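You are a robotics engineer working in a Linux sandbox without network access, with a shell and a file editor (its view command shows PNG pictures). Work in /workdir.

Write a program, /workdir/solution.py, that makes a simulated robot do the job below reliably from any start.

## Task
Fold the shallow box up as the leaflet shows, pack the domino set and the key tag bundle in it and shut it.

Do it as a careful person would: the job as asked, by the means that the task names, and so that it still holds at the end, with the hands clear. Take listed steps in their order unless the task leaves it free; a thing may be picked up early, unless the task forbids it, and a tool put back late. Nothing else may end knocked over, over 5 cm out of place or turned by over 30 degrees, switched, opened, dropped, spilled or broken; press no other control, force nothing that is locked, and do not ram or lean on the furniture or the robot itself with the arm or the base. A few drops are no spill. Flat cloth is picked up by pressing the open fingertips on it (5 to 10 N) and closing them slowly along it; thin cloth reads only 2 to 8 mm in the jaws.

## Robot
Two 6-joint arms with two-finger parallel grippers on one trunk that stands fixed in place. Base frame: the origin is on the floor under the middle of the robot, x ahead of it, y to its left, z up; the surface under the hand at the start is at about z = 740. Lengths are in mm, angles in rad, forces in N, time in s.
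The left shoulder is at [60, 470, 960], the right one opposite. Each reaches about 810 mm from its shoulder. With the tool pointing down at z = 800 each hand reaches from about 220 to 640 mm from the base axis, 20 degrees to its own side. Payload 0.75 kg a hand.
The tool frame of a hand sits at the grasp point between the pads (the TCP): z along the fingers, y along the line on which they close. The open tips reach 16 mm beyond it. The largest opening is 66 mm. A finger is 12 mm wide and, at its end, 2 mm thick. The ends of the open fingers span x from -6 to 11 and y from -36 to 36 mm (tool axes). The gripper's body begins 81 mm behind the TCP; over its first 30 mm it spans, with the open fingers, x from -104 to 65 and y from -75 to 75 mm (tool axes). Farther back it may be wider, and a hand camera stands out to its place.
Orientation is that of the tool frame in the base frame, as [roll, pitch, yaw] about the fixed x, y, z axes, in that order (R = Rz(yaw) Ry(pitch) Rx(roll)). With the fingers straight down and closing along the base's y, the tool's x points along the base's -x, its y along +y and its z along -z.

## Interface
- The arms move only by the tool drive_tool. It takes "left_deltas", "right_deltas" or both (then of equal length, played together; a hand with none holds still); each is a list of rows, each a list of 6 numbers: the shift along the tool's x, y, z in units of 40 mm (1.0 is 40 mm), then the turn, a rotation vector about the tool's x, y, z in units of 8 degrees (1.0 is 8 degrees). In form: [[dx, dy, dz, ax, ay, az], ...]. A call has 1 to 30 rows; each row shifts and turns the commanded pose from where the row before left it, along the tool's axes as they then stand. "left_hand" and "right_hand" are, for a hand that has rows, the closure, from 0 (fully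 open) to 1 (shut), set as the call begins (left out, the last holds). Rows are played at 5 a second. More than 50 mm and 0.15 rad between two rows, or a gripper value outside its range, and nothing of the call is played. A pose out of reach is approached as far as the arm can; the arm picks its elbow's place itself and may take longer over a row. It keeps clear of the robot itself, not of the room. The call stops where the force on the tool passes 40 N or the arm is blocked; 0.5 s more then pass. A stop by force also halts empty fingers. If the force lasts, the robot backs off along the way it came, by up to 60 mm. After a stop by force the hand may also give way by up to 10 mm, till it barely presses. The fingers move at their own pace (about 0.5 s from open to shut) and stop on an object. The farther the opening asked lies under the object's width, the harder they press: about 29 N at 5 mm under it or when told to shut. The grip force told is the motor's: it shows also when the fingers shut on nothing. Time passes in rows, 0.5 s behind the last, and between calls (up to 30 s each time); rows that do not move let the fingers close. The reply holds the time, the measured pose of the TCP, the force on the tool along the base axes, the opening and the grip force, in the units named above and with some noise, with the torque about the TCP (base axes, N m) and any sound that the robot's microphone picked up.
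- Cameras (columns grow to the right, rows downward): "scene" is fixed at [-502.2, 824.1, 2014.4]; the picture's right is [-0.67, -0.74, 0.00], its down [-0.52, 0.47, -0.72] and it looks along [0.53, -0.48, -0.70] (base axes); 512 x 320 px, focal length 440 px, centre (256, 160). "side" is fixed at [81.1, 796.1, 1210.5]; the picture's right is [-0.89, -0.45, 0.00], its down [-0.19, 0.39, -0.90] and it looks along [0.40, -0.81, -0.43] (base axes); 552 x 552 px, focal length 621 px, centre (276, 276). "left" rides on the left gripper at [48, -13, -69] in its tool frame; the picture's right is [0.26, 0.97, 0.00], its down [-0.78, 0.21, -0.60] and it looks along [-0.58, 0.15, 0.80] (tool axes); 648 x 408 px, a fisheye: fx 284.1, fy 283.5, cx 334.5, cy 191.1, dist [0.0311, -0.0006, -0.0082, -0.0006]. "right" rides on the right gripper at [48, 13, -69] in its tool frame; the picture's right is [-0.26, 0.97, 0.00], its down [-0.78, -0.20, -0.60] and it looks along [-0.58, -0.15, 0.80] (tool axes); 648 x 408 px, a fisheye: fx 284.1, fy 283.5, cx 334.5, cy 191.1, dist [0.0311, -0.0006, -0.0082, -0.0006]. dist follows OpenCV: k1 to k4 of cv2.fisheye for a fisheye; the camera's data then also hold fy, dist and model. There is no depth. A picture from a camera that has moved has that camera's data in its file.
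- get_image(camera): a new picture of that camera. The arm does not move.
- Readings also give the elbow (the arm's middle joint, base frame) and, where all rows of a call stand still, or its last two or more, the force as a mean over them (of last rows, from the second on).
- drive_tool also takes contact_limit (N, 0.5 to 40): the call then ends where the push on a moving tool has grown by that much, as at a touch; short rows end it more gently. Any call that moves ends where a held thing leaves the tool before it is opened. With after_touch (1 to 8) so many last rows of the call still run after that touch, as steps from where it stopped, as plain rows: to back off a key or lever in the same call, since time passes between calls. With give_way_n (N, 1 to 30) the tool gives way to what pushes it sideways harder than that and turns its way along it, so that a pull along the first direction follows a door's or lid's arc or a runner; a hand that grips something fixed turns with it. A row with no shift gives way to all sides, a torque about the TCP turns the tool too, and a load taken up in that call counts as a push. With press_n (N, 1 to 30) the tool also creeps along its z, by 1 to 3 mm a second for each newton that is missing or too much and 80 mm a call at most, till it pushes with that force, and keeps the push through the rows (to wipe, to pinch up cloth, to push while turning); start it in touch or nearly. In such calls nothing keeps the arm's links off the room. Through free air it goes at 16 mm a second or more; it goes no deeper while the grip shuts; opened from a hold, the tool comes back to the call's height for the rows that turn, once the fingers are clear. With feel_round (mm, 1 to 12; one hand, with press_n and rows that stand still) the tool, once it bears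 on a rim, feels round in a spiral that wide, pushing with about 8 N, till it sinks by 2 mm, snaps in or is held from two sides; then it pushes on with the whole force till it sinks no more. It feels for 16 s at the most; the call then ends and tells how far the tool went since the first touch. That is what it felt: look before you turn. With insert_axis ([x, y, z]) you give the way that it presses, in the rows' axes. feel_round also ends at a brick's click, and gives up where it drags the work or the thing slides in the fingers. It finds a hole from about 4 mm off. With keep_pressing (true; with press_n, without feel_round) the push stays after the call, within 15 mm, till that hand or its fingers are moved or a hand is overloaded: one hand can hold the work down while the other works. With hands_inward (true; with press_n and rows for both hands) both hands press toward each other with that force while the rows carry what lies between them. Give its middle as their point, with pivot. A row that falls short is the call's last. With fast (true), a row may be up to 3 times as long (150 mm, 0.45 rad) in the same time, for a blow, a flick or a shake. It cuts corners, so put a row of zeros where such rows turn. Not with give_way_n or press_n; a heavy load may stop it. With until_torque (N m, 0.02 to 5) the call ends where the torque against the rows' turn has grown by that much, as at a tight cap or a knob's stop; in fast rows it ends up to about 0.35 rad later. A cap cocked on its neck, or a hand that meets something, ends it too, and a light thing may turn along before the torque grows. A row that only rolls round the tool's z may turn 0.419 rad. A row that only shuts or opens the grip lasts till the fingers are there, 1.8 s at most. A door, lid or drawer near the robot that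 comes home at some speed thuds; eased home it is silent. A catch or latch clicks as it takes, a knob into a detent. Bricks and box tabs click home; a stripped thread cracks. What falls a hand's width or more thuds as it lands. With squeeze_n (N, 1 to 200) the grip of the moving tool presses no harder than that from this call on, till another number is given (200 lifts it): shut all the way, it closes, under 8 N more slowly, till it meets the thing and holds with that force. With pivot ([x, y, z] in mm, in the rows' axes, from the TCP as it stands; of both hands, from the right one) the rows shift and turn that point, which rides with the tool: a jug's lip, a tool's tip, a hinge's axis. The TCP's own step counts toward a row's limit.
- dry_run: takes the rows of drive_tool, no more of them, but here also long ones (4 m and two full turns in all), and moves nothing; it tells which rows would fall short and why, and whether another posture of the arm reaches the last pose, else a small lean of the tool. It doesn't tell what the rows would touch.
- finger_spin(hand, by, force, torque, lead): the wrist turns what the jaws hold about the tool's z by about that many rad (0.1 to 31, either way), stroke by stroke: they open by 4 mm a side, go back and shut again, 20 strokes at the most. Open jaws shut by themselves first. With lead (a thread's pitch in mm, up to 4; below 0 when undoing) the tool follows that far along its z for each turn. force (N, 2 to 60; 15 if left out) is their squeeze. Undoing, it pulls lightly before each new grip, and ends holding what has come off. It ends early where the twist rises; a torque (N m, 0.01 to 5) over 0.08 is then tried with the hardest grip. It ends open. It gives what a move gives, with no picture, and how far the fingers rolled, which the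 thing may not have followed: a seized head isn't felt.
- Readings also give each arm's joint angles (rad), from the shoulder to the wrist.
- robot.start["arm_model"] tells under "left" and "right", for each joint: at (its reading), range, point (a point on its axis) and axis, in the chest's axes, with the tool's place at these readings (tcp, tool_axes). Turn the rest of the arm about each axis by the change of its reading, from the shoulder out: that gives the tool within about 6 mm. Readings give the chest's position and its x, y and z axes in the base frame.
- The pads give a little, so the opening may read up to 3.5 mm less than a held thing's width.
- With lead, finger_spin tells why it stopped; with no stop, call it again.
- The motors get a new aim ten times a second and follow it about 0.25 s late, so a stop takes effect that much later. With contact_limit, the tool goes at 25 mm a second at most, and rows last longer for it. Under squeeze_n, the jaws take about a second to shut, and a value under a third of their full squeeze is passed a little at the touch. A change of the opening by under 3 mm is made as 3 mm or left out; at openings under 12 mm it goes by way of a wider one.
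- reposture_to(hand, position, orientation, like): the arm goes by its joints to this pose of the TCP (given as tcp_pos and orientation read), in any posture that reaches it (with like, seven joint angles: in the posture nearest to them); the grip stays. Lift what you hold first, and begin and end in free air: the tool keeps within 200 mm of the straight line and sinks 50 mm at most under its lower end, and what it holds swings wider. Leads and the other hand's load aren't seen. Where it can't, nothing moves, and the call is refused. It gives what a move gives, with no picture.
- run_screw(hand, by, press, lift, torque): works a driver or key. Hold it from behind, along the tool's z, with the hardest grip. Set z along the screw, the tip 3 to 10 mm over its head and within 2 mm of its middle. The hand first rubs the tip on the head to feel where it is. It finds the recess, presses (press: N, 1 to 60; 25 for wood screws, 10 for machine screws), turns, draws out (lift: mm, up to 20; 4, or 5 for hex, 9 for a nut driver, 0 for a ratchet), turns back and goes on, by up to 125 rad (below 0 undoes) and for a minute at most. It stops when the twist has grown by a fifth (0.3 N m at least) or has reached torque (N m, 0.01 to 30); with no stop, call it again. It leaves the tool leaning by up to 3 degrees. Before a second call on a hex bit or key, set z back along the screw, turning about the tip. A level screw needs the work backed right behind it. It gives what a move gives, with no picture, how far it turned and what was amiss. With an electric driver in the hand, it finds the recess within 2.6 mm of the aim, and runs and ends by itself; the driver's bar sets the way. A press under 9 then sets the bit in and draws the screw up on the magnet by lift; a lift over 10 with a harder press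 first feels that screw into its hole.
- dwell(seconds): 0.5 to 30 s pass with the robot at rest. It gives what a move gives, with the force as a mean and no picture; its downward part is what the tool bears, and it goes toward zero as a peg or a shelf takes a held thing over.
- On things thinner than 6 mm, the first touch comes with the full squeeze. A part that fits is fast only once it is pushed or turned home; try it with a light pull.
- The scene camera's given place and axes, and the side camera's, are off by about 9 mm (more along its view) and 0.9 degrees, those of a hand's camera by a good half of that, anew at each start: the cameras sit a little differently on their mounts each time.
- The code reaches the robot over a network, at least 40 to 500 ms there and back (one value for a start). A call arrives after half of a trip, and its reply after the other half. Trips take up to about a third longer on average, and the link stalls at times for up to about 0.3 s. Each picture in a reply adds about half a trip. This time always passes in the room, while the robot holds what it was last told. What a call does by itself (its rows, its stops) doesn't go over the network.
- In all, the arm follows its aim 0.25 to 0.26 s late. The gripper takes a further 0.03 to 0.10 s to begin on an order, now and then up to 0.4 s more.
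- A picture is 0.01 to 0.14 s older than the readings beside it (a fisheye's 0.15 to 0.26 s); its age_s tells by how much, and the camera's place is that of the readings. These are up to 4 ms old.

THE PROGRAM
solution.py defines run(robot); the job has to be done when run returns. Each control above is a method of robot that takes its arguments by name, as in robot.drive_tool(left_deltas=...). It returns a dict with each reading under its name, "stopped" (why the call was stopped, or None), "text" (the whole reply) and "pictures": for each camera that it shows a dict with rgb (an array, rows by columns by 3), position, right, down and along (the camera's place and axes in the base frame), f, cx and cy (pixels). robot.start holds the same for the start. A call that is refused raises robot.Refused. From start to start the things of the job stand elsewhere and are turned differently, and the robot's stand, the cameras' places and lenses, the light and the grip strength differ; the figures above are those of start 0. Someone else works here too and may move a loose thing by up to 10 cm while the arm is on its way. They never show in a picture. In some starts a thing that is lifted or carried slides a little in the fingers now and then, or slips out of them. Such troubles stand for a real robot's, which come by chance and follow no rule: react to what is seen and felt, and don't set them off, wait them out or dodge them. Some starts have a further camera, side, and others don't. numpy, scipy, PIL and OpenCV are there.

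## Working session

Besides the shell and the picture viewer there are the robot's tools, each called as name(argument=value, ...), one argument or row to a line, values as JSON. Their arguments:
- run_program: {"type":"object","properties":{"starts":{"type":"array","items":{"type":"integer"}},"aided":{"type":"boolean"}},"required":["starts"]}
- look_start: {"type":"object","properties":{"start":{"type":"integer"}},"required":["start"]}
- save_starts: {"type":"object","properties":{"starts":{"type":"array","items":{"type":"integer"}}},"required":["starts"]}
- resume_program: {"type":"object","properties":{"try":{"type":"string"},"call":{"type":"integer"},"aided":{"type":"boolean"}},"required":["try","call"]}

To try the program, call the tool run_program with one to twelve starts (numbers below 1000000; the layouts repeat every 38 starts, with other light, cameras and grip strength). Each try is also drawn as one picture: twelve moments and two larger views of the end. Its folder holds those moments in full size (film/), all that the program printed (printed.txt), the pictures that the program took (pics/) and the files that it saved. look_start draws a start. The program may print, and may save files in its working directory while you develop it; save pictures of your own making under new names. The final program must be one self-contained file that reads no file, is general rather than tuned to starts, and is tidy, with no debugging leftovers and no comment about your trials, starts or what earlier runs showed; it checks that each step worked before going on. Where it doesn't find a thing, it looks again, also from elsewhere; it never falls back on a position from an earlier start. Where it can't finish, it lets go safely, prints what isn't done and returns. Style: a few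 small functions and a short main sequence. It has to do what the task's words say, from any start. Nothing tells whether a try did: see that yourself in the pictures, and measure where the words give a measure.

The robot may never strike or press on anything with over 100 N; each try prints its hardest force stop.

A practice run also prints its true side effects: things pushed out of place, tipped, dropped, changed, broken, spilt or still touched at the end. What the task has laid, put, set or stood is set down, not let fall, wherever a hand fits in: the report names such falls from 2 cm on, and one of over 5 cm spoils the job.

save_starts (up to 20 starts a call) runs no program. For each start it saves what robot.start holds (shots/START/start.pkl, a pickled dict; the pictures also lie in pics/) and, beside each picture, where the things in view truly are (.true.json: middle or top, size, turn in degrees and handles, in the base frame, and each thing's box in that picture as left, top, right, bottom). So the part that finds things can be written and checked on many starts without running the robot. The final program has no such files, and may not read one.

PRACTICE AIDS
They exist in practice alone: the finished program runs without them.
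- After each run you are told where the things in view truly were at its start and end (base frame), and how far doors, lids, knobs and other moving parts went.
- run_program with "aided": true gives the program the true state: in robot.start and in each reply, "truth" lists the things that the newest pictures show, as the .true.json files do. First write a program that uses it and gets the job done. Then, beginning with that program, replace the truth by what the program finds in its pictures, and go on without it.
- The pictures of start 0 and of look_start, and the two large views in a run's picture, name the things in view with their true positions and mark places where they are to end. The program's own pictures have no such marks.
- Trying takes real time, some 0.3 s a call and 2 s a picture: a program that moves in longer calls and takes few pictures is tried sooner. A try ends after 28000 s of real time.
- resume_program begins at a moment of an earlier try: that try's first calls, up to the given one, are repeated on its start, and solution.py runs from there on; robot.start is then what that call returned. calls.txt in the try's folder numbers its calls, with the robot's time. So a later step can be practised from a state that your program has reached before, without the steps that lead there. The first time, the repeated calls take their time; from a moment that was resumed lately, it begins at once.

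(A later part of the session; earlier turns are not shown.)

run_program(
  starts=[3003,3106,3209,3312,3415,3518,3621,3724,3827,3930,4033,4136],
)

```text
start 3003: the program ran to its end; ended at 1587 s after 1099 calls; force stops 0; side effects: none; picture: runs/107_start3003/film.png
truly, at the start (base frame, mm): shallow box middle [442.0, -202.0, 741.0], turned 9.0 degrees; domino set middle [521.0, -442.0, 753.0], turned 25.0 degrees; shallow box inside top [442.0, -201.0, 743.0], turned 9.0 degrees; key tag bundle middle [576.0, 280.0, 752.0], turned 99.0 degrees; shallow box inner wall middle [467.0, -363.0, 741.0], turned to 0.0 degrees (shut 90.0, open 0.0); shallow box wall top middle [463.0, -336.0, 741.0], turned to -0.0 degrees (shut 90.0, open 0.0); shallow box front wall middle [459.0, -308.0, 741.0], turned to -0.0 degrees (shut 90.0, open 0.0); shallow box left front ear middle [358.0, -324.0, 741.0], turned to -0.0 degrees (shut 90.0, open 0.0); shallow box right front ear middle [559.0, -293.0, 741.0], turned to -0.0 degrees (shut 90.0, open 0.0); shallow box left lid wing middle [319.0, -7.0, 741.0], turned to 0.0 degrees (shut 90.0, open 0.0); shallow box left side middle [342.0, -218.0, 741.0], turned to -0.0 degrees (shut 90.0, open 0.0); shallow box right side middle [542.0, -187.0, 741.0], turned to -0.0 degrees (shut 90.0, open 0.0); shallow box lid flap middle [395.0, 99.0, 741.0], turned to 0.0 degrees (shut 90.0, open 0.0); shallow box lid middle [410.0, 4.0, 741.0], turned to 0.0 degrees (shut 90.0, open 0.0); shallow box left back ear middle [325.0, -113.0, 741.0], turned to 0.0 degrees (shut 90.0, open 0.0); shallow box back wall middle [426.0, -97.0, 741.0], turned to -0.0 degrees (shut 90.0, open 0.0)
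truly, at the end (base frame, mm): shallow box middle [416.0, -22.0, 741.0], turned 0.0 degrees; domino set middle [410.0, -47.0, 756.0], turned 2.0 degrees; shallow box inside top [416.0, -20.0, 743.0], turned 0.0 degrees; key tag bundle middle [420.0, 12.0, 755.0], turned -178.0 degrees; shallow box wall top middle [417.0, -101.0, 792.0], turned to 88.2 degrees (shut 90.0, open 0.0); shallow box left front ear middle [370.0, -101.0, 767.0], turned to 89.6 degrees (shut 90.0, open 0.0); shallow box front wall middle [417.0, -104.0, 767.0], turned to 89.4 degrees (shut 90.0, open 0.0); shallow box inner wall middle [417.0, -97.0, 767.0], turned to 91.0 degrees (shut 90.0, open 0.0); shallow box lid flap middle [417.0, -92.0, 765.0], turned to 85.3 degrees (shut 90.0, open 0.0); shallow box right front ear middle [464.0, -100.0, 767.0], turned to 89.6 degrees (shut 90.0, open 0.0); shallow box left back ear middle [367.0, 55.0, 767.0], turned to 91.3 degrees (shut 90.0, open 0.0); shallow box back wall middle [416.0, 61.0, 767.0], turned to 87.8 degrees (shut 90.0, open 0.0); shallow box right back ear middle [464.0, 56.0, 767.0], turned to 91.1 degrees (shut 90.0, open 0.0); shallow box left side middle [340.0, -23.0, 767.0], turned to 89.9 degrees (shut 90.0, open 0.0); shallow box left lid wing middle [347.0, -18.0, 769.0], turned to 96.3 degrees (shut 90.0, open 0.0)
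truly, parts that move: shallow box inner wall turns from 90 (shut) to 0 (open) degrees: 0 at the start, -0.4 to 110.1 on the way, 91 at the end; shallow box wall top turns from 90 (shut) to 0 (open) degrees: -0 at the start, -0 to 97.5 on the way, 88.2 at the end; shallow box front wall turns from 90 (shut) to 0 (open) degrees: -0 at the start, -0.4 to 90.6 on the way, 89.4 at the end; shallow box left front ear turns from 90 (shut) to 0 (open) degrees: -0 at the start, -77.8 to 146.3 on the way, 89.6 at the end; shallow box right front ear turns from 90 (shut) to 0 (open) degrees: -0 at the start, -78.9 to 146.1 on the way, 89.6 at the end; shallow box left lid wing turns from 90 (shut) to 0 (open) degrees: 0 at the start, 0 to 161.7 on the way, 96.3 at the end; shallow box left side turns from 90 (shut) to 0 (open) degrees: -0 at the start, -0 to 160.6 on the way, 89.9 at the end; shallow box right side turns from 90 (shut) to 0 (open) degrees: -0 at the start, -0 to 161.1 on the way, 89.7 at the end
loosen: the flap slipped off the finger
loosen: the flap slipped off the finger
loosen: the flap slipped off the finger
loosen: the flap slipped off the finger
The box is folded, packed and shut.

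start 3106: the program ran to its end; ended at 1382 s after 929 calls; force stops 1, the hardest at 40 N; side effects: none; picture: runs/107_start3106/film.png
truly, at the start (base frame, mm): shallow box middle [482.0, -73.0, 741.0], turned 1.0 degrees; domino set middle [368.0, -402.0, 753.0], turned 163.0 degrees; shallow box inside top [482.0, -71.0, 743.0], turned 1.0 degrees; key tag bundle middle [571.0, 428.0, 752.0], turned -7.0 degrees; shallow box left lid wing middle [388.0, 137.0, 741.0], turned to 0.0 degrees (shut 90.0, open 0.0); shallow box left front ear middle [381.0, -182.0, 741.0], turned to -0.0 degrees (shut 90.0, open 0.0); shallow box lid middle [479.0, 135.0, 741.0], turned to 0.0 degrees (shut 90.0, open 0.0); shallow box left side middle [380.0, -74.0, 741.0], turned to -0.0 degrees (shut 90.0, open 0.0); shallow box lid flap middle [478.0, 232.0, 741.0], turned to 0.0 degrees (shut 90.0, open 0.0); shallow box front wall middle [483.0, -180.0, 741.0], turned to -0.0 degrees (shut 90.0, open 0.0); shallow box left back ear middle [379.0, 32.0, 741.0], turned to 0.0 degrees (shut 90.0, open 0.0); shallow box wall top middle [483.0, -208.0, 741.0], turned to -0.0 degrees (shut 90.0, open 0.0); shallow box inner wall middle [484.0, -236.0, 741.0], turned to 0.0 degrees (shut 90.0, open 0.0); shallow box back wall middle [480.0, 34.0, 741.0], turned to -0.0 degrees (shut 90.0, open 0.0); shallow box right lid wing middle [570.0, 140.0, 741.0], turned to 0.0 degrees (shut 90.0, open 0.0); shallow box right front ear middle [584.0, -179.0, 741.0], turned to -0.0 degrees (shut 90.0, open 0.0)
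truly, at the end (base frame, mm): shallow box middle [408.0, -22.0, 741.0], turned -1.0 degrees; domino set middle [406.0, -47.0, 756.0], turned 179.0 degrees; shallow box inside top [408.0, -20.0, 743.0], turned -1.0 degrees; key tag bundle middle [409.0, 12.0, 755.0], turned 0.0 degrees; shallow box wall top middle [407.0, -101.0, 792.0], turned to 87.0 degrees (shut 90.0, open 0.0); shallow box left front ear middle [359.0, -100.0, 767.0], turned to 89.6 degrees (shut 90.0, open 0.0); shallow box front wall middle [406.0, -104.0, 767.0], turned to 89.4 degrees (shut 90.0, open 0.0); shallow box inner wall middle [407.0, -97.0, 767.0], turned to 92.2 degrees (shut 90.0, open 0.0); shallow box lid flap middle [407.0, -92.0, 765.0], turned to 85.4 degrees (shut 90.0, open 0.0); shallow box right front ear middle [454.0, -101.0, 767.0], turned to 89.6 degrees (shut 90.0, open 0.0); shallow box left back ear middle [361.0, 56.0, 767.0], turned to 91.2 degrees (shut 90.0, open 0.0); shallow box back wall middle [409.0, 60.0, 767.0], turned to 87.8 degrees (shut 90.0, open 0.0); shallow box right back ear middle [458.0, 55.0, 767.0], turned to 91.1 degrees (shut 90.0, open 0.0)
truly, parts that move: shallow box left lid wing turns from 90 (shut) to 0 (open) degrees: 0 at the start, 0 to 162.5 on the way, 96.7 at the end; shallow box left front ear turns from 90 (shut) to 0 (open) degrees: -0 at the start, -78.9 to 147.4 on the way, 89.6 at the end; shallow box lid turns from 90 (shut) to 0 (open) degrees: 0 at the start, -0.3 to 94.4 on the way, 94.4 at the end; shallow box left side turns from 90 (shut) to 0 (open) degrees: -0 at the start, -0 to 161 on the way, 89.9 at the end; shallow box lid flap turns from 90 (shut) to 0 (open) degrees: 0 at the start, 0 to 113.1 on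 the way, 85.4 at the end; shallow box front wall turns from 90 (shut) to 0 (open) degrees: -0 at the start, -0.1 to 90.6 on the way, 89.4 at the end; shallow box left back ear turns from 90 (shut) to 0 (open) degrees: 0 at the start, -78.9 to 172 on the way, 91.2 at the end; shallow box wall top turns from 90 (shut) to 0 (open) degrees: -0 at the start, -0 to 97.6 on the way, 87 at the end
loosen: the flap slipped off the finger
loosen: the flap slipped off the finger
The box is folded, packed and shut.

start 3209: the program ran to its end; ended at 1634 s after 1205 calls; force stops 0; side effects: none; picture: runs/107_start3209/film.png
truly, at the start (base frame, mm): shallow box middle [479.0, -3.0, 741.0], turned -8.0 degrees; domino set middle [410.0, -356.0, 753.0], turned 129.0 degrees; shallow box inside top [479.0, -1.0, 743.0], turned -8.0 degrees; key tag bundle middle [647.0, 209.0, 752.0], turned -100.0 degrees; shallow box inner wall middle [457.0, -164.0, 741.0], turned to 0.0 degrees (shut 90.0, open 0.0); shallow box left front ear middle [364.0, -96.0, 741.0], turned to -0.0 degrees (shut 90.0, open 0.0); shallow box wall top middle [461.0, -137.0, 741.0], turned to -0.0 degrees (shut 90.0, open 0.0); shallow box front wall middle [465.0, -108.0, 741.0], turned to -0.0 degrees (shut 90.0, open 0.0); shallow box left side middle [378.0, 11.0, 741.0], turned to -0.0 degrees (shut 90.0, open 0.0); shallow box right front ear middle [565.0, -122.0, 741.0], turned to -0.0 degrees (shut 90.0, open 0.0); shallow box right side middle [580.0, -16.0, 741.0], turned to -0.0 degrees (shut 90.0, open 0.0); shallow box left back ear middle [392.0, 116.0, 741.0], turned to 0.0 degrees (shut 90.0, open 0.0)
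truly, at the end (base frame, mm): shallow box middle [412.0, -20.0, 741.0], turned 1.0 degrees; domino set middle [407.0, -46.0, 756.0], turned 180.0 degrees; shallow box inside top [412.0, -19.0, 743.0], turned 1.0 degrees; key tag bundle middle [409.0, 14.0, 755.0], turned -180.0 degrees; shallow box wall top middle [413.0, -99.0, 792.0], turned to 88.4 degrees (shut 90.0, open 0.0); shallow box left front ear middle [366.0, -99.0, 767.0], turned to 89.6 degrees (shut 90.0, open 0.0); shallow box front wall middle [413.0, -102.0, 767.0], turned to 89.4 degrees (shut 90.0, open 0.0); shallow box inner wall middle [413.0, -95.0, 767.0], turned to 90.8 degrees (shut 90.0, open 0.0); shallow box lid flap middle [413.0, -91.0, 769.0], turned to 86.5 degrees (shut 90.0, open 0.0); shallow box right front ear middle [460.0, -98.0, 767.0], turned to 89.6 degrees (shut 90.0, open 0.0); shallow box left back ear middle [363.0, 57.0, 767.0], turned to 91.5 degrees (shut 90.0, open 0.0); shallow box back wall middle [412.0, 62.0, 767.0], turned to 87.7 degrees (shut 90.0, open 0.0); shallow box right back ear middle [460.0, 58.0, 767.0], turned to 91.3 degrees (shut 90.0, open 0.0); shallow box left side middle [336.0, -21.0, 767.0], turned to 89.8 degrees (shut 90.0, open 0.0); shallow box left lid wing middle [343.0, -17.0, 771.0], turned to 97.4 degrees (shut 90.0, open 0.0)
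truly, parts that move: shallow box inner wall turns from 90 (shut) to 0 (open) degrees: 0 at the start, -0.5 to 109.6 on the way, 90.8 at the end; shallow box left front ear turns from 90 (shut) to 0 (open) degrees: -0 at the start, -78.1 to 148.5 on the way, 89.6 at the end; shallow box wall top turns from 90 (shut) to 0 (open) degrees: -0 at the start, -0 to 97.3 on the way, 88.4 at the end; shallow box front wall turns from 90 (shut) to 0 (open) degrees: -0 at the start, -0.1 to 90.6 on the way, 89.4 at the end; shallow box left side turns from 90 (shut) to 0 (open) degrees: -0 at the start, -0 to 160.7 on the way, 89.8 at the end; shallow box right front ear turns from 90 (shut) to 0 (open) degrees: -0 at the start, -78.9 to 147.5 on the way, 89.6 at the end; shallow box right side turns from 90 (shut) to 0 (open) degrees: -0 at the start, -0 to 161.2 on the way, 89.7 at the end; shallow box left back ear turns from 90 (shut) to 0 (open) degrees: 0 at the start, -78 to 172 on the way, 91.5 at the end
loosen: the flap slipped off the finger
loosen: the flap slipped off the finger
loosen: the flap slipped off the finger
The box is folded, packed and shut.

start 3312: the program ran to its end; ended at 1285 s after 923 calls; force stops 0; side effects: none; picture: runs/107_start3312/film.png
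truly, at the start (base frame, mm): shallow box middle [488.0, -3.0, 741.0], turned 8.0 degrees; domino set middle [556.0, -305.0, 753.0], turned -32.0 degrees; shallow box inside top [488.0, -1.0, 743.0], turned 8.0 degrees; key tag bundle middle [474.0, 393.0, 752.0], turned 135.0 degrees; shallow box left front ear middle [403.0, -124.0, 741.0], turned to -0.0 degrees (shut 90.0, open 0.0); shallow box left back ear middle [372.0, 88.0, 741.0], turned to 0.0 degrees (shut 90.0, open 0.0); shallow box front wall middle [504.0, -108.0, 741.0], turned to -0.0 degrees (shut 90.0, open 0.0); shallow box left side middle [387.0, -18.0, 741.0], turned to -0.0 degrees (shut 90.0, open 0.0); shallow box wall top middle [508.0, -136.0, 741.0], turned to -0.0 degrees (shut 90.0, open 0.0); shallow box left lid wing middle [366.0, 193.0, 741.0], turned to 0.0 degrees (shut 90.0, open 0.0); shallow box inner wall middle [512.0, -164.0, 741.0], turned to 0.0 degrees (shut 90.0, open 0.0); shallow box back wall middle [472.0, 103.0, 741.0], turned to -0.0 degrees (shut 90.0, open 0.0); shallow box lid middle [457.0, 203.0, 741.0], turned to 0.0 degrees (shut 90.0, open 0.0); shallow box right front ear middle [604.0, -94.0, 741.0], turned to -0.0 degrees (shut 90.0, open 0.0); shallow box lid flap middle [443.0, 299.0, 741.0], turned to 0.0 degrees (shut 90.0, open 0.0); shallow box right side middle [589.0, 12.0, 741.0], turned to -0.0 degrees (shut 90.0, open 0.0)
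truly, at the end (base frame, mm): shallow box middle [411.0, -24.0, 741.0], turned -3.0 degrees; domino set middle [409.0, -48.0, 756.0], turned -3.0 degrees; shallow box inside top [411.0, -22.0, 743.0], turned -3.0 degrees; key tag bundle middle [409.0, 10.0, 755.0], turned 177.0 degrees; shallow box wall top middle [407.0, -102.0, 792.0], turned to 88.3 degrees (shut 90.0, open 0.0); shallow box left front ear middle [359.0, -100.0, 767.0], turned to 89.6 degrees (shut 90.0, open 0.0); shallow box front wall middle [407.0, -105.0, 767.0], turned to 89.4 degrees (shut 90.0, open 0.0); shallow box inner wall middle [407.0, -98.0, 767.0], turned to 90.9 degrees (shut 90.0, open 0.0); shallow box lid flap middle [407.0, -94.0, 768.0], turned to 86.4 degrees (shut 90.0, open 0.0); shallow box right front ear middle [454.0, -104.0, 767.0], turned to 89.6 degrees (shut 90.0, open 0.0); shallow box left back ear middle [366.0, 56.0, 767.0], turned to 91.0 degrees (shut 90.0, open 0.0); shallow box back wall middle [415.0, 59.0, 767.0], turned to 87.7 degrees (shut 90.0, open 0.0); shallow box right back ear middle [463.0, 51.0, 767.0], turned to 91.2 degrees (shut 90.0, open 0.0)
truly, parts that move: shallow box left front ear turns from 90 (shut) to 0 (open) degrees: -0 at the start, -78.2 to 147.5 on the way, 89.6 at the end; shallow box left back ear turns from 90 (shut) to 0 (open) degrees: 0 at the start, -78.2 to 172 on the way, 91 at the end; shallow box front wall turns from 90 (shut) to 0 (open) degrees: -0 at the start, -0.1 to 90.6 on the way, 89.4 at the end; shallow box left side turns from 90 (shut) to 0 (open) degrees: -0 at the start, -0.1 to 160.7 on the way, 89.7 at the end; shallow box wall top turns from 90 (shut) to 0 (open) degrees: -0 at the start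, -0 to 97.9 on the way, 88.3 at the end; shallow box left lid wing turns from 90 (shut) to 0 (open) degrees: 0 at the start, 0 to 164.9 on the way, 98.1 at the end; shallow box inner wall turns from 90 (shut) to 0 (open) degrees: 0 at the start, -0.4 to 109.3 on the way, 90.9 at the end; shallow box back wall turns from 90 (shut) to 0 (open) degrees: -0 at the start, -0.1 to 90.9 on the way, 87.7 at the end
lay_ready: the domino set is not between the fingers
pack: the domino set has slipped out of the hand
The box is folded, packed and shut.

start 3415: the program ran to its end; ended at 1173 s after 843 calls; force stops 0; side effects: none; picture: runs/107_start3415/film.png
truly, at the start (base frame, mm): shallow box middle [420.0, -45.0, 741.0], turned -20.0 degrees; domino set middle [469.0, -489.0, 753.0], turned 66.0 degrees; shallow box inside top [421.0, -43.0, 743.0], turned -20.0 degrees; key tag bundle middle [629.0, 256.0, 752.0], turned -87.0 degrees; shallow box inner wall middle [365.0, -198.0, 741.0], turned to 0.0 degrees (shut 90.0, open 0.0); shallow box wall top middle [374.0, -172.0, 741.0], turned to -0.0 degrees (shut 90.0, open 0.0); shallow box right front ear middle [479.0, -181.0, 741.0], turned to -0.0 degrees (shut 90.0, open 0.0); shallow box front wall middle [384.0, -145.0, 741.0], turned to -0.0 degrees (shut 90.0, open 0.0); shallow box left back ear middle [361.0, 90.0, 741.0], turned to 0.0 degrees (shut 90.0, open 0.0); shallow box left side middle [325.0, -10.0, 741.0], turned to -0.0 degrees (shut 90.0, open 0.0); shallow box back wall middle [457.0, 55.0, 741.0], turned to -0.0 degrees (shut 90.0, open 0.0); shallow box left lid wing middle [407.0, 185.0, 741.0], turned to 0.0 degrees (shut 90.0, open 0.0); shallow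 box left front ear middle [288.0, -111.0, 741.0], turned to -0.0 degrees (shut 90.0, open 0.0); shallow box lid middle [491.0, 151.0, 741.0], turned to 0.0 degrees (shut 90.0, open 0.0); shallow box right side middle [516.0, -80.0, 741.0], turned to -0.0 degrees (shut 90.0, open 0.0); shallow box right back ear middle [552.0, 20.0, 741.0], turned to 0.0 degrees (shut 90.0, open 0.0)
truly, at the end (base frame, mm): shallow box middle [416.0, -18.0, 741.0], turned -1.0 degrees; domino set middle [415.0, -43.0, 756.0], turned -1.0 degrees; shallow box inside top [417.0, -16.0, 743.0], turned -1.0 degrees; key tag bundle middle [417.0, 17.0, 755.0], turned -2.0 degrees; shallow box wall top middle [416.0, -96.0, 792.0], turned to 87.8 degrees (shut 90.0, open 0.0); shallow box left front ear middle [369.0, -96.0, 767.0], turned to 89.6 degrees (shut 90.0, open 0.0); shallow box front wall middle [416.0, -100.0, 767.0], turned to 89.4 degrees (shut 90.0, open 0.0); shallow box inner wall middle [416.0, -93.0, 767.0], turned to 91.3 degrees (shut 90.0, open 0.0); shallow box lid flap middle [416.0, -88.0, 769.0], turned to 86.7 degrees (shut 90.0, open 0.0); shallow box right front ear middle [463.0, -97.0, 766.0], turned to 89.6 degrees (shut 90.0, open 0.0); shallow box left back ear middle [369.0, 60.0, 766.0], turned to 91.5 degrees (shut 90.0, open 0.0); shallow box back wall middle [417.0, 65.0, 767.0], turned to 87.7 degrees (shut 90.0, open 0.0); shallow box right back ear middle [465.0, 59.0, 766.0], turned to 91.9 degrees (shut 90.0, open 0.0); shallow box left side middle [340.0, -17.0, 767.0], turned to 90.0 degrees (shut 90.0, open 0.0)
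truly, parts that move: shallow box inner wall turns from 90 (shut) to 0 (open) degrees: 0 at the start, -0.2 to 109.6 on the way, 91.3 at the end; shallow box wall top turns from 90 (shut) to 0 (open) degrees: -0 at the start, -0 to 97.9 on the way, 87.8 at the end; shallow box right front ear turns from 90 (shut) to 0 (open) degrees: -0 at the start, -78.9 to 150.1 on the way, 89.6 at the end; shallow box front wall turns from 90 (shut) to 0 (open) degrees: -0 at the start, -0.1 to 90.6 on the way, 89.4 at the end; shallow box left back ear turns from 90 (shut) to 0 (open) degrees: 0 at the start, -75.5 to 172 on the way, 91.5 at the end; shallow box left side turns from 90 (shut) to 0 (open) degrees: -0 at the start, -0 to 159.9 on the way, 90 at the end; shallow box back wall turns from 90 (shut) to 0 (open) degrees: -0 at the start, -0.1 to 90.9 on the way, 87.7 at the end; shallow box left lid wing turns from 90 (shut) to 0 (open) degrees: 0 at the start, 0 to 162.8 on the way, 96.8 at the end
The box is folded, packed and shut.

start 3518: the program ran to its end; ended at 1347 s after 884 calls; force stops 0; side effects: none; picture: runs/107_start3518/film.png
truly, at the start (base frame, mm): shallow box middle [478.0, -72.0, 741.0], turned -2.0 degrees; domino set middle [548.0, -389.0, 753.0], turned 117.0 degrees; shallow box inside top [478.0, -71.0, 743.0], turned -2.0 degrees; key tag bundle middle [688.0, 360.0, 752.0], turned 140.0 degrees; shallow box left front ear middle [372.0, -176.0, 741.0], turned to -0.0 degrees (shut 90.0, open 0.0); shallow box left side middle [376.0, -68.0, 741.0], turned to -0.0 degrees (shut 90.0, open 0.0); shallow box front wall middle [473.0, -179.0, 741.0], turned to -0.0 degrees (shut 90.0, open 0.0); shallow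 box wall top middle [472.0, -207.0, 741.0], turned to -0.0 degrees (shut 90.0, open 0.0); shallow box inner wall middle [471.0, -235.0, 741.0], turned to 0.0 degrees (shut 90.0, open 0.0); shallow box left back ear middle [381.0, 38.0, 741.0], turned to 0.0 degrees (shut 90.0, open 0.0); shallow box back wall middle [482.0, 34.0, 741.0], turned to -0.0 degrees (shut 90.0, open 0.0); shallow box right front ear middle [575.0, -184.0, 741.0], turned to -0.0 degrees (shut 90.0, open 0.0); shallow box right side middle [579.0, -77.0, 741.0], turned to -0.0 degrees (shut 90.0, open 0.0); shallow box left lid wing middle [395.0, 143.0, 741.0], turned to 0.0 degrees (shut 90.0, open 0.0); shallow box right back ear middle [584.0, 30.0, 741.0], turned to 0.0 degrees (shut 90.0, open 0.0)
truly, at the end (base frame, mm): shallow box middle [443.0, -9.0, 741.0], turned 2.0 degrees; domino set middle [442.0, -33.0, 756.0], turned -178.0 degrees; shallow box inside top [443.0, -8.0, 743.0], turned 2.0 degrees; key tag bundle middle [441.0, 24.0, 755.0], turned -178.0 degrees; shallow box wall top middle [445.0, -88.0, 792.0], turned to 87.7 degrees (shut 90.0, open 0.0); shallow box left front ear middle [398.0, -89.0, 767.0], turned to 89.6 degrees (shut 90.0, open 0.0); shallow box front wall middle [445.0, -91.0, 767.0], turned to 89.4 degrees (shut 90.0, open 0.0); shallow box left back ear middle [392.0, 67.0, 767.0], turned to 91.3 degrees (shut 90.0, open 0.0); shallow box inner wall middle [445.0, -84.0, 767.0], turned to 91.5 degrees (shut 90.0, open 0.0); shallow box lid flap middle [445.0, -79.0, 764.0], turned to 85.1 degrees (shut 90.0, open 0.0); shallow box back wall middle [441.0, 73.0, 767.0], turned to 87.8 degrees (shut 90.0, open 0.0); shallow box right front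 ear middle [492.0, -86.0, 767.0], turned to 89.6 degrees (shut 90.0, open 0.0); shallow box right back ear middle [489.0, 70.0, 767.0], turned to 91.2 degrees (shut 90.0, open 0.0)
truly, parts that move: shallow box left front ear turns from 90 (shut) to 0 (open) degrees: -0 at the start, -77.1 to 146.7 on the way, 89.6 at the end; shallow box left side turns from 90 (shut) to 0 (open) degrees: -0 at the start, -2.7 to 160.4 on the way, 89.8 at the end; shallow box front wall turns from 90 (shut) to 0 (open) degrees: -0 at the start, -0.1 to 90.6 on the way, 89.4 at the end; shallow box wall top turns from 90 (shut) to 0 (open) degrees: -0 at the start, -0 to 97.5 on the way, 87.7 at the end; shallow box inner wall turns from 90 (shut) to 0 (open) degrees: 0 at the start, -0.4 to 109.1 on the way, 91.5 at the end; shallow box left back ear turns from 90 (shut) to 0 (open) degrees: 0 at the start, -77.1 to 172 on the way, 91.3 at the end; shallow box back wall turns from 90 (shut) to 0 (open) degrees: -0 at the start, -0.1 to 90.9 on the way, 87.8 at the end; shallow box right front ear turns from 90 (shut) to 0 (open) degrees: -0 at the start, -78.9 to 146.2 on the way, 89.6 at the end
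The box is folded, packed and shut.

start 3621: the program ran to its end; ended at 1800 s after 1162 calls; force stops 0; side effects: none; picture: runs/107_start3621/film.png
truly, at the start (base frame, mm): shallow box middle [467.0, -125.0, 741.0], turned 13.0 degrees; domino set middle [363.0, -465.0, 753.0], turned -169.0 degrees; shallow box inside top [466.0, -123.0, 743.0], turned 13.0 degrees; key tag bundle middle [425.0, 380.0, 752.0], turned 124.0 degrees; shallow box left lid wing middle [331.0, 61.0, 741.0], turned to 0.0 degrees (shut 90.0, open 0.0); shallow box lid middle [420.0, 78.0, 741.0], turned to 0.0 degrees (shut 90.0, open 0.0); shallow box inner wall middle [503.0, -284.0, 741.0], turned to 0.0 degrees (shut 90.0, open 0.0); shallow box lid flap middle [399.0, 173.0, 741.0], turned to 0.0 degrees (shut 90.0, open 0.0); shallow box wall top middle [497.0, -256.0, 741.0], turned to -0.0 degrees (shut 90.0, open 0.0); shallow box left back ear middle [344.0, -44.0, 741.0], turned to 0.0 degrees (shut 90.0, open 0.0); shallow box left front ear middle [392.0, -252.0, 741.0], turned to -0.0 degrees (shut 90.0, open 0.0); shallow box front wall middle [490.0, -229.0, 741.0], turned to -0.0 degrees (shut 90.0, open 0.0); shallow box back wall middle [443.0, -21.0, 741.0], turned to -0.0 degrees (shut 90.0, open 0.0); shallow box right lid wing middle [508.0, 102.0, 741.0], turned to 0.0 degrees (shut 90.0, open 0.0); shallow box right front ear middle [590.0, -207.0, 741.0], turned to -0.0 degrees (shut 90.0, open 0.0); shallow box right back ear middle [542.0, 2.0, 741.0], turned to 0.0 degrees (shut 90.0, open 0.0)
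truly, at the end (base frame, mm): shallow box middle [415.0, -15.0, 741.0], turned 1.0 degrees; domino set middle [417.0, -41.0, 756.0], turned -179.0 degrees; shallow box inside top [415.0, -14.0, 743.0], turned 1.0 degrees; key tag bundle middle [416.0, 17.0, 755.0], turned -179.0 degrees; shallow box wall top middle [416.0, -94.0, 792.0], turned to 88.0 degrees (shut 90.0, open 0.0); shallow box left front ear middle [368.0, -94.0, 767.0], turned to 89.6 degrees (shut 90.0, open 0.0); shallow box front wall middle [416.0, -97.0, 767.0], turned to 89.4 degrees (shut 90.0, open 0.0); shallow box inner wall middle [416.0, -90.0, 767.0], turned to 91.2 degrees (shut 90.0, open 0.0); shallow box lid flap middle [416.0, -86.0, 764.0], turned to 85.1 degrees (shut 90.0, open 0.0); shallow box right front ear middle [463.0, -93.0, 767.0], turned to 89.6 degrees (shut 90.0, open 0.0); shallow box left back ear middle [366.0, 62.0, 767.0], turned to 91.2 degrees (shut 90.0, open 0.0); shallow box back wall middle [414.0, 67.0, 767.0], turned to 87.8 degrees (shut 90.0, open 0.0); shallow box right back ear middle [463.0, 63.0, 766.0], turned to 91.3 degrees (shut 90.0, open 0.0)
truly, parts that move: shallow box left lid wing turns from 90 (shut) to 0 (open) degrees: 0 at the start, 0 to 160.1 on the way, 95.5 at the end; shallow box lid turns from 90 (shut) to 0 (open) degrees: 0 at the start, -0.3 to 94.7 on the way, 94.7 at the end; shallow box inner wall turns from 90 (shut) to 0 (open) degrees: 0 at the start, -0.1 to 109.6 on the way, 91.2 at the end; shallow box lid flap turns from 90 (shut) to 0 (open) degrees: 0 at the start, 0 to 110.5 on the way, 85.1 at the end; shallow box wall top turns from 90 (shut) to 0 (open) degrees: -0 at the start, -0.5 to 97.3 on the way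, 88 at the end; shallow box left back ear turns from 90 (shut) to 0 (open) degrees: 0 at the start, -77.7 to 172 on the way, 91.2 at the end; shallow box left front ear turns from 90 (shut) to 0 (open) degrees: -0 at the start, -77.8 to 147.3 on the way, 89.6 at the end; shallow box front wall turns from 90 (shut) to 0 (open) degrees: -0 at the start, -0.1 to 90.6 on the way, 89.4 at the end
loosen: the flap slipped off the finger
loosen: the flap slipped off the finger
loosen: the flap slipped off the finger
loosen: the flap slipped off the finger
The box is folded, packed and shut.

start 3724: the program ran to its end; ended at 1331 s after 920 calls; force stops 0; side effects: none; picture: runs/107_start3724/film.png
truly, at the start (base frame, mm): shallow box middle [425.0, 19.0, 741.0], turned -1.0 degrees; domino set middle [440.0, -317.0, 753.0], turned -164.0 degrees; shallow box inside top [425.0, 21.0, 743.0], turned -1.0 degrees; key tag bundle middle [505.0, 373.0, 752.0], turned 163.0 degrees; shallow box left back ear middle [326.0, 128.0, 741.0], turned to 0.0 degrees (shut 90.0, open 0.0); shallow box back wall middle [427.0, 126.0, 741.0], turned to -0.0 degrees (shut 90.0, open 0.0); shallow box left side middle [323.0, 22.0, 741.0], turned to -0.0 degrees (shut 90.0, open 0.0); shallow box left lid wing middle [339.0, 233.0, 741.0], turned to 0.0 degrees (shut 90.0, open 0.0); shallow box lid middle [430.0, 228.0, 741.0], turned to 0.0 degrees (shut 90.0, open 0.0); shallow box left front ear middle [321.0, -86.0, 741.0], turned to -0.0 degrees (shut 90.0, open 0.0); shallow box wall top middle [422.0, -116.0, 741.0], turned to -0.0 degrees (shut 90.0, open 0.0); shallow box inner wall middle [421.0, -144.0, 741.0], turned to 0.0 degrees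 (shut 90.0, open 0.0); shallow box front wall middle [423.0, -87.0, 741.0], turned to -0.0 degrees (shut 90.0, open 0.0); shallow box right back ear middle [529.0, 123.0, 741.0], turned to 0.0 degrees (shut 90.0, open 0.0); shallow box right lid wing middle [521.0, 229.0, 741.0], turned to 0.0 degrees (shut 90.0, open 0.0); shallow box lid flap middle [432.0, 324.0, 741.0], turned to 0.0 degrees (shut 90.0, open 0.0)
truly, at the end (base frame, mm): shallow box middle [406.0, -25.0, 741.0], turned 0.0 degrees; domino set middle [405.0, -51.0, 756.0], turned -179.0 degrees; shallow box inside top [406.0, -24.0, 743.0], turned 0.0 degrees; key tag bundle middle [405.0, 8.0, 755.0], turned -179.0 degrees; shallow box wall top middle [406.0, -104.0, 792.0], turned to 88.2 degrees (shut 90.0, open 0.0); shallow box left front ear middle [359.0, -104.0, 767.0], turned to 89.6 degrees (shut 90.0, open 0.0); shallow box front wall middle [406.0, -107.0, 767.0], turned to 89.4 degrees (shut 90.0, open 0.0); shallow box inner wall middle [406.0, -100.0, 767.0], turned to 91.0 degrees (shut 90.0, open 0.0); shallow box lid flap middle [406.0, -96.0, 766.0], turned to 86.4 degrees (shut 90.0, open 0.0); shallow box right front ear middle [454.0, -104.0, 767.0], turned to 89.6 degrees (shut 90.0, open 0.0); shallow box left back ear middle [357.0, 52.0, 767.0], turned to 91.5 degrees (shut 90.0, open 0.0); shallow box back wall middle [406.0, 57.0, 767.0], turned to 88.3 degrees (shut 90.0, open 0.0); shallow box right back ear middle [454.0, 52.0, 767.0], turned to 92.0 degrees (shut 90.0, open 0.0); shallow box left side middle [329.0, -26.0, 767.0], turned to 89.8 degrees (shut 90.0, open 0.0); shallow box left lid wing middle [336.0, -22.0, 770.0], turned to 97.1 degrees (shut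 90.0, open 0.0); shallow box lid middle [406.0, -19.0, 789.0], turned to 93.5 degrees (shut 90.0, open 0.0)
truly, parts that move: shallow box left back ear turns from 90 (shut) to 0 (open) degrees: 0 at the start, -77.9 to 172 on the way, 91.5 at the end; shallow box back wall turns from 90 (shut) to 0 (open) degrees: -0 at the start, -0.1 to 90.9 on the way, 88.3 at the end; shallow box left side turns from 90 (shut) to 0 (open) degrees: -0 at the start, -0 to 160.7 on the way, 89.8 at the end; shallow box left lid wing turns from 90 (shut) to 0 (open) degrees: 0 at the start, 0 to 163 on the way, 97.1 at the end; shallow box lid turns from 90 (shut) to 0 (open) degrees: 0 at the start, -0.3 to 93.5 on the way, 93.5 at the end; shallow box left front ear turns from 90 (shut) to 0 (open) degrees: -0 at the start, -77.9 to 147.1 on the way, 89.6 at the end; shallow box wall top turns from 90 (shut) to 0 (open) degrees: -0 at the start, -0 to 97.7 on the way, 88.2 at the end; shallow box inner wall turns from 90 (shut) to 0 (open) degrees: 0 at the start, 0 to 109.5 on the way, 91 at the end
loosen: the flap slipped off the finger
The box is folded, packed and shut.

start 3827: the program ran to its end; ended at 1306 s after 855 calls; force stops 0; side effects: none; picture: runs/107_start3827/film.png
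truly, at the start (base frame, mm): shallow box middle [467.0, -60.0, 741.0], turned 20.0 degrees; domino set middle [580.0, -374.0, 753.0], turned 11.0 degrees; shallow box inside top [467.0, -59.0, 743.0], turned 20.0 degrees; key tag bundle middle [419.0, 309.0, 752.0], turned 116.0 degrees; shallow box left lid wing middle [308.0, 106.0, 741.0], turned to 0.0 degrees (shut 90.0, open 0.0); shallow box left front ear middle [409.0, -196.0, 741.0], turned to -0.0 degrees (shut 90.0, open 0.0); shallow box lid middle [395.0, 135.0, 741.0], turned to 0.0 degrees (shut 90.0, open 0.0); shallow box lid flap middle [361.0, 226.0, 741.0], turned to 0.0 degrees (shut 90.0, open 0.0); shallow box wall top middle [514.0, -187.0, 741.0], turned to -0.0 degrees (shut 90.0, open 0.0); shallow box front wall middle [504.0, -161.0, 741.0], turned to -0.0 degrees (shut 90.0, open 0.0); shallow box left back ear middle [335.0, 4.0, 741.0], turned to 0.0 degrees (shut 90.0, open 0.0); shallow box inner wall middle [524.0, -213.0, 741.0], turned to 0.0 degrees (shut 90.0, open 0.0); shallow box back wall middle [430.0, 40.0, 741.0], turned to -0.0 degrees (shut 90.0, open 0.0); shallow box left side middle [372.0, -96.0, 741.0], turned to -0.0 degrees (shut 90.0, open 0.0); shallow box right lid wing middle [479.0, 170.0, 741.0], turned to 0.0 degrees (shut 90.0, open 0.0); shallow box right back ear middle [525.0, 74.0, 741.0], turned to 0.0 degrees (shut 90.0, open 0.0)
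truly, at the end (base frame, mm): shallow box middle [409.0, -20.0, 741.0], turned -2.0 degrees; domino set middle [406.0, -45.0, 756.0], turned -2.0 degrees; shallow box inside top [409.0, -18.0, 743.0], turned -2.0 degrees; key tag bundle middle [408.0, 12.0, 755.0], turned 178.0 degrees; shallow box wall top middle [406.0, -98.0, 792.0], turned to 88.2 degrees (shut 90.0, open 0.0); shallow box left front ear middle [358.0, -97.0, 767.0], turned to 89.6 degrees (shut 90.0, open 0.0); shallow box front wall middle [406.0, -102.0, 767.0], turned to 89.4 degrees (shut 90.0, open 0.0); shallow box inner wall middle [406.0, -95.0, 767.0], turned to 90.9 degrees (shut 90.0, open 0.0); shallow box lid flap middle [406.0, -90.0, 767.0], turned to 86.1 degrees (shut 90.0, open 0.0); shallow box right front ear middle [453.0, -100.0, 767.0], turned to 89.6 degrees (shut 90.0, open 0.0); shallow box left back ear middle [363.0, 59.0, 767.0], turned to 91.6 degrees (shut 90.0, open 0.0); shallow box back wall middle [412.0, 63.0, 767.0], turned to 87.7 degrees (shut 90.0, open 0.0); shallow box right back ear middle [460.0, 56.0, 767.0], turned to 91.2 degrees (shut 90.0, open 0.0)
truly, parts that move: shallow box left lid wing turns from 90 (shut) to 0 (open) degrees: 0 at the start, -0.1 to 163.9 on the way, 97.6 at the end; shallow box left front ear turns from 90 (shut) to 0 (open) degrees: -0 at the start, -78 to 147.2 on the way, 89.6 at the end; shallow box lid turns from 90 (shut) to 0 (open) degrees: 0 at the start, -0.3 to 93.6 on the way, 93.6 at the end; shallow box lid flap turns from 90 (shut) to 0 (open) degrees: 0 at the start, 0 to 111.4 on the way, 86.1 at the end; shallow box wall top turns from 90 (shut) to 0 (open) degrees: -0 at the start, -0 to 97.7 on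 the way, 88.2 at the end; shallow box front wall turns from 90 (shut) to 0 (open) degrees: -0 at the start, -0.1 to 90.6 on the way, 89.4 at the end; shallow box left back ear turns from 90 (shut) to 0 (open) degrees: 0 at the start, -78 to 172 on the way, 91.6 at the end; shallow box inner wall turns from 90 (shut) to 0 (open) degrees: 0 at the start, -0.2 to 109.3 on the way, 90.9 at the end
The box is folded, packed and shut.

start 3930: the program ran to its end; ended at 1310 s after 939 calls; force stops 0; side effects: none; picture: runs/107_start3930/film.png
truly, at the start (base frame, mm): shallow box middle [497.0, -24.0, 741.0], turned 9.0 degrees; domino set middle [695.0, -352.0, 753.0], turned 124.0 degrees; shallow box inside top [497.0, -23.0, 743.0], turned 9.0 degrees; key tag bundle middle [613.0, 325.0, 752.0], turned -62.0 degrees
truly, at the end (base frame, mm): shallow box middle [445.0, -6.0, 741.0], turned 0.0 degrees; domino set middle [439.0, -29.0, 756.0], turned -180.0 degrees; shallow box inside top [445.0, -4.0, 743.0], turned 0.0 degrees; key tag bundle middle [446.0, 29.0, 755.0], turned -1.0 degrees; shallow box wall top middle [444.0, -84.0, 792.0], turned to 88.6 degrees (shut 90.0, open 0.0); shallow box left front ear middle [397.0, -84.0, 767.0], turned to 89.6 degrees (shut 90.0, open 0.0); shallow box front wall middle [444.0, -88.0, 767.0], turned to 89.4 degrees (shut 90.0, open 0.0); shallow box inner wall middle [444.0, -81.0, 767.0], turned to 90.6 degrees (shut 90.0, open 0.0); shallow box left back ear middle [397.0, 72.0, 767.0], turned to 91.5 degrees (shut 90.0, open 0.0); shallow box lid flap middle [444.0, -76.0, 768.0], turned to 86.4 degrees (shut 90.0, open 0.0); shallow box back wall middle [445.0, 77.0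, 767.0], turned to 87.7 degrees (shut 90.0, open 0.0); shallow box right front ear middle [492.0, -84.0, 767.0], turned to 89.6 degrees (shut 90.0, open 0.0); shallow box right back ear middle [494.0, 72.0, 767.0], turned to 91.3 degrees (shut 90.0, open 0.0)
truly, parts that move: shallow box left front ear turns from 90 (shut) to 0 (open) degrees: -0 at the start, -76.5 to 148.1 on the way, 89.6 at the end; shallow box inner wall turns from 90 (shut) to 0 (open) degrees: 0 at the start, 0 to 109.3 on the way, 90.6 at the end; shallow box wall top turns from 90 (shut) to 0 (open) degrees: -0 at the start, -0 to 97.6 on the way, 88.6 at the end; shallow box front wall turns from 90 (shut) to 0 (open) degrees: -0 at the start, -0.1 to 90.6 on the way, 89.4 at the end; shallow box lid flap turns from 90 (shut) to 0 (open) degrees: 0 at the start, 0 to 111.8 on the way, 86.4 at the end; shallow box left lid wing turns from 90 (shut) to 0 (open) degrees: 0 at the start, 0 to 164.1 on the way, 97.6 at the end; shallow box lid turns from 90 (shut) to 0 (open) degrees: 0 at the start, -0.4 to 93.3 on the way, 93.3 at the end; shallow box right lid wing turns from 90 (shut) to 0 (open) degrees: 0 at the start, 0 to 156.3 on the way, 92.8 at the end
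The box is folded, packed and shut.

start 4033: the program ran to its end; ended at 1153 s after 845 calls; force stops 0; side effects: none; picture: runs/107_start4033/film.png
truly, at the start (base frame, mm): shallow box middle [452.0, -153.0, 741.0], turned 15.0 degrees; domino set middle [411.0, -473.0, 753.0], turned -146.0 degrees; shallow box inside top [451.0, -151.0, 743.0], turned 15.0 degrees; key tag bundle middle [492.0, 309.0, 752.0], turned 12.0 degrees; shallow box left lid wing middle [310.0, 28.0, 741.0], turned to 0.0 degrees (shut 90.0, open 0.0); shallow box lid middle [399.0, 48.0, 741.0], turned to 0.0 degrees (shut 90.0, open 0.0); shallow box lid flap middle [375.0, 142.0, 741.0], turned to 0.0 degrees (shut 90.0, open 0.0); shallow box right lid wing middle [486.0, 75.0, 741.0], turned to 0.0 degrees (shut 90.0, open 0.0); shallow box back wall middle [425.0, -50.0, 741.0], turned to -0.0 degrees (shut 90.0, open 0.0); shallow box left back ear middle [327.0, -76.0, 741.0], turned to 0.0 degrees (shut 90.0, open 0.0); shallow box right back ear middle [523.0, -25.0, 741.0], turned to 0.0 degrees (shut 90.0, open 0.0); shallow box left front ear middle [381.0, -283.0, 741.0], turned to -0.0 degrees (shut 90.0, open 0.0); shallow box inner wall middle [493.0, -311.0, 741.0], turned to 0.0 degrees (shut 90.0, open 0.0); shallow box wall top middle [486.0, -284.0, 741.0], turned to -0.0 degrees (shut 90.0, open 0.0); shallow box front wall middle [479.0, -256.0, 741.0], turned to -0.0 degrees (shut 90.0, open 0.0); shallow box left side middle [353.0, -179.0, 741.0], turned to -0.0 degrees (shut 90.0, open 0.0)
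truly, at the end (base frame, mm): shallow box middle [413.0, -21.0, 741.0], turned -2.0 degrees; domino set middle [409.0, -45.0, 756.0], turned 179.0 degrees; shallow box inside top [413.0, -19.0, 743.0], turned -2.0 degrees; key tag bundle middle [415.0, 11.0, 755.0], turned -1.0 degrees; shallow box wall top middle [411.0, -99.0, 792.0], turned to 87.8 degrees (shut 90.0, open 0.0); shallow box left front ear middle [363.0, -98.0, 767.0], turned to 89.6 degrees (shut 90.0, open 0.0); shallow box front wall middle [411.0, -102.0, 767.0], turned to 89.4 degrees (shut 90.0, open 0.0); shallow box inner wall middle [411.0, -95.0, 767.0], turned to 91.3 degrees (shut 90.0, open 0.0); shallow box lid flap middle [411.0, -91.0, 764.0], turned to 85.0 degrees (shut 90.0, open 0.0); shallow box right front ear middle [458.0, -100.0, 766.0], turned to 89.6 degrees (shut 90.0, open 0.0); shallow box left back ear middle [366.0, 58.0, 767.0], turned to 90.8 degrees (shut 90.0, open 0.0); shallow box back wall middle [415.0, 62.0, 767.0], turned to 87.7 degrees (shut 90.0, open 0.0); shallow box right back ear middle [463.0, 56.0, 766.0], turned to 91.0 degrees (shut 90.0, open 0.0)
truly, parts that move: shallow box left lid wing turns from 90 (shut) to 0 (open) degrees: 0 at the start, 0 to 160.6 on the way, 95.4 at the end; shallow box lid turns from 90 (shut) to 0 (open) degrees: 0 at the start, -0.3 to 94.7 on the way, 94.7 at the end; shallow box lid flap turns from 90 (shut) to 0 (open) degrees: 0 at the start, 0 to 111.1 on the way, 85 at the end; shallow box right lid wing turns from 90 (shut) to 0 (open) degrees: 0 at the start, 0 to 156.9 on the way, 93.7 at the end; shallow box back wall turns from 90 (shut) to 0 (open) degrees: -0 at the start, -0.1 to 90.9 on the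 way, 87.7 at the end; shallow box left back ear turns from 90 (shut) to 0 (open) degrees: 0 at the start, -78.9 to 172 on the way, 90.8 at the end; shallow box right back ear turns from 90 (shut) to 0 (open) degrees: 0 at the start, -78.9 to 171.4 on the way, 91 at the end; shallow box left front ear turns from 90 (shut) to 0 (open) degrees: -0 at the start, -78.9 to 147.1 on the way, 89.6 at the end
The box is folded, packed and shut.

start 4136: the program ran to its end; ended at 1569 s after 882 calls; force stops 0; side effects: none; picture: runs/107_start4136/film.png
truly, at the start (base frame, mm): shallow box middle [488.0, -137.0, 741.0], turned 27.0 degrees; domino set middle [416.0, -389.0, 753.0], turned -158.0 degrees; shallow box inside top [487.0, -135.0, 743.0], turned 27.0 degrees; key tag bundle middle [479.0, 264.0, 752.0], turned -5.0 degrees; shallow box lid middle [394.0, 49.0, 741.0], turned to 0.0 degrees (shut 90.0, open 0.0); shallow box left lid wing middle [311.0, 11.0, 741.0], turned to 0.0 degrees (shut 90.0, open 0.0); shallow box lid flap middle [350.0, 135.0, 741.0], turned to 0.0 degrees (shut 90.0, open 0.0); shallow box left front ear middle [446.0, -278.0, 741.0], turned to -0.0 degrees (shut 90.0, open 0.0); shallow box right lid wing middle [473.0, 93.0, 741.0], turned to 0.0 degrees (shut 90.0, open 0.0); shallow box back wall middle [440.0, -41.0, 741.0], turned to -0.0 degrees (shut 90.0, open 0.0); shallow box left back ear middle [349.0, -88.0, 741.0], turned to 0.0 degrees (shut 90.0, open 0.0); shallow box wall top middle [549.0, -257.0, 741.0], turned to -0.0 degrees (shut 90.0, open 0.0); shallow box inner wall middle [562.0, -282.0, 741.0], turned to 0.0 degrees (shut 90.0, open 0.0); shallow box front wall middle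 [536.0, -232.0, 741.0], turned to -0.0 degrees (shut 90.0, open 0.0); shallow box left side middle [397.0, -183.0, 741.0], turned to -0.0 degrees (shut 90.0, open 0.0); shallow box right back ear middle [530.0, 4.0, 741.0], turned to 0.0 degrees (shut 90.0, open 0.0)
truly, at the end (base frame, mm): shallow box middle [408.0, -18.0, 741.0], turned 0.0 degrees; domino set middle [408.0, -43.0, 756.0], turned -179.0 degrees; shallow box inside top [408.0, -16.0, 743.0], turned 0.0 degrees; key tag bundle middle [412.0, 17.0, 755.0], turned 0.0 degrees; shallow box wall top middle [408.0, -97.0, 792.0], turned to 87.1 degrees (shut 90.0, open 0.0); shallow box left front ear middle [361.0, -96.0, 767.0], turned to 89.6 degrees (shut 90.0, open 0.0); shallow box front wall middle [408.0, -100.0, 767.0], turned to 89.4 degrees (shut 90.0, open 0.0); shallow box inner wall middle [408.0, -93.0, 767.0], turned to 92.0 degrees (shut 90.0, open 0.0); shallow box lid flap middle [408.0, -88.0, 765.0], turned to 85.4 degrees (shut 90.0, open 0.0); shallow box right front ear middle [455.0, -97.0, 767.0], turned to 89.6 degrees (shut 90.0, open 0.0); shallow box left back ear middle [360.0, 60.0, 767.0], turned to 90.9 degrees (shut 90.0, open 0.0); shallow box back wall middle [408.0, 65.0, 767.0], turned to 87.7 degrees (shut 90.0, open 0.0); shallow box right back ear middle [457.0, 60.0, 767.0], turned to 91.0 degrees (shut 90.0, open 0.0); shallow box left side middle [332.0, -18.0, 767.0], turned to 89.9 degrees (shut 90.0, open 0.0)
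truly, parts that move: shallow box lid turns from 90 (shut) to 0 (open) degrees: 0 at the start, -0.3 to 94.4 on the way, 94.4 at the end; shallow box left lid wing turns from 90 (shut) to 0 (open) degrees: 0 at the start, -0.1 to 164.8 on the way, 98.2 at the end; shallow box lid flap turns from 90 (shut) to 0 (open) degrees: 0 at the start, 0 to 110.2 on the way, 85.4 at the end; shallow box left front ear turns from 90 (shut) to 0 (open) degrees: -0 at the start, -78.9 to 148.6 on the way, 89.6 at the end; shallow box right lid wing turns from 90 (shut) to 0 (open) degrees: 0 at the start, 0 to 159.3 on the way, 95.1 at the end; shallow box back wall turns from 90 (shut) to 0 (open) degrees: -0 at the start, -0.1 to 90.9 on the way, 87.7 at the end; shallow box left back ear turns from 90 (shut) to 0 (open) degrees: 0 at the start, -78.9 to 172 on the way, 90.9 at the end; shallow box wall top turns from 90 (shut) to 0 (open) degrees: -0 at the start, -0 to 97.3 on the way, 87.1 at the end
The box is folded, packed and shut.
```

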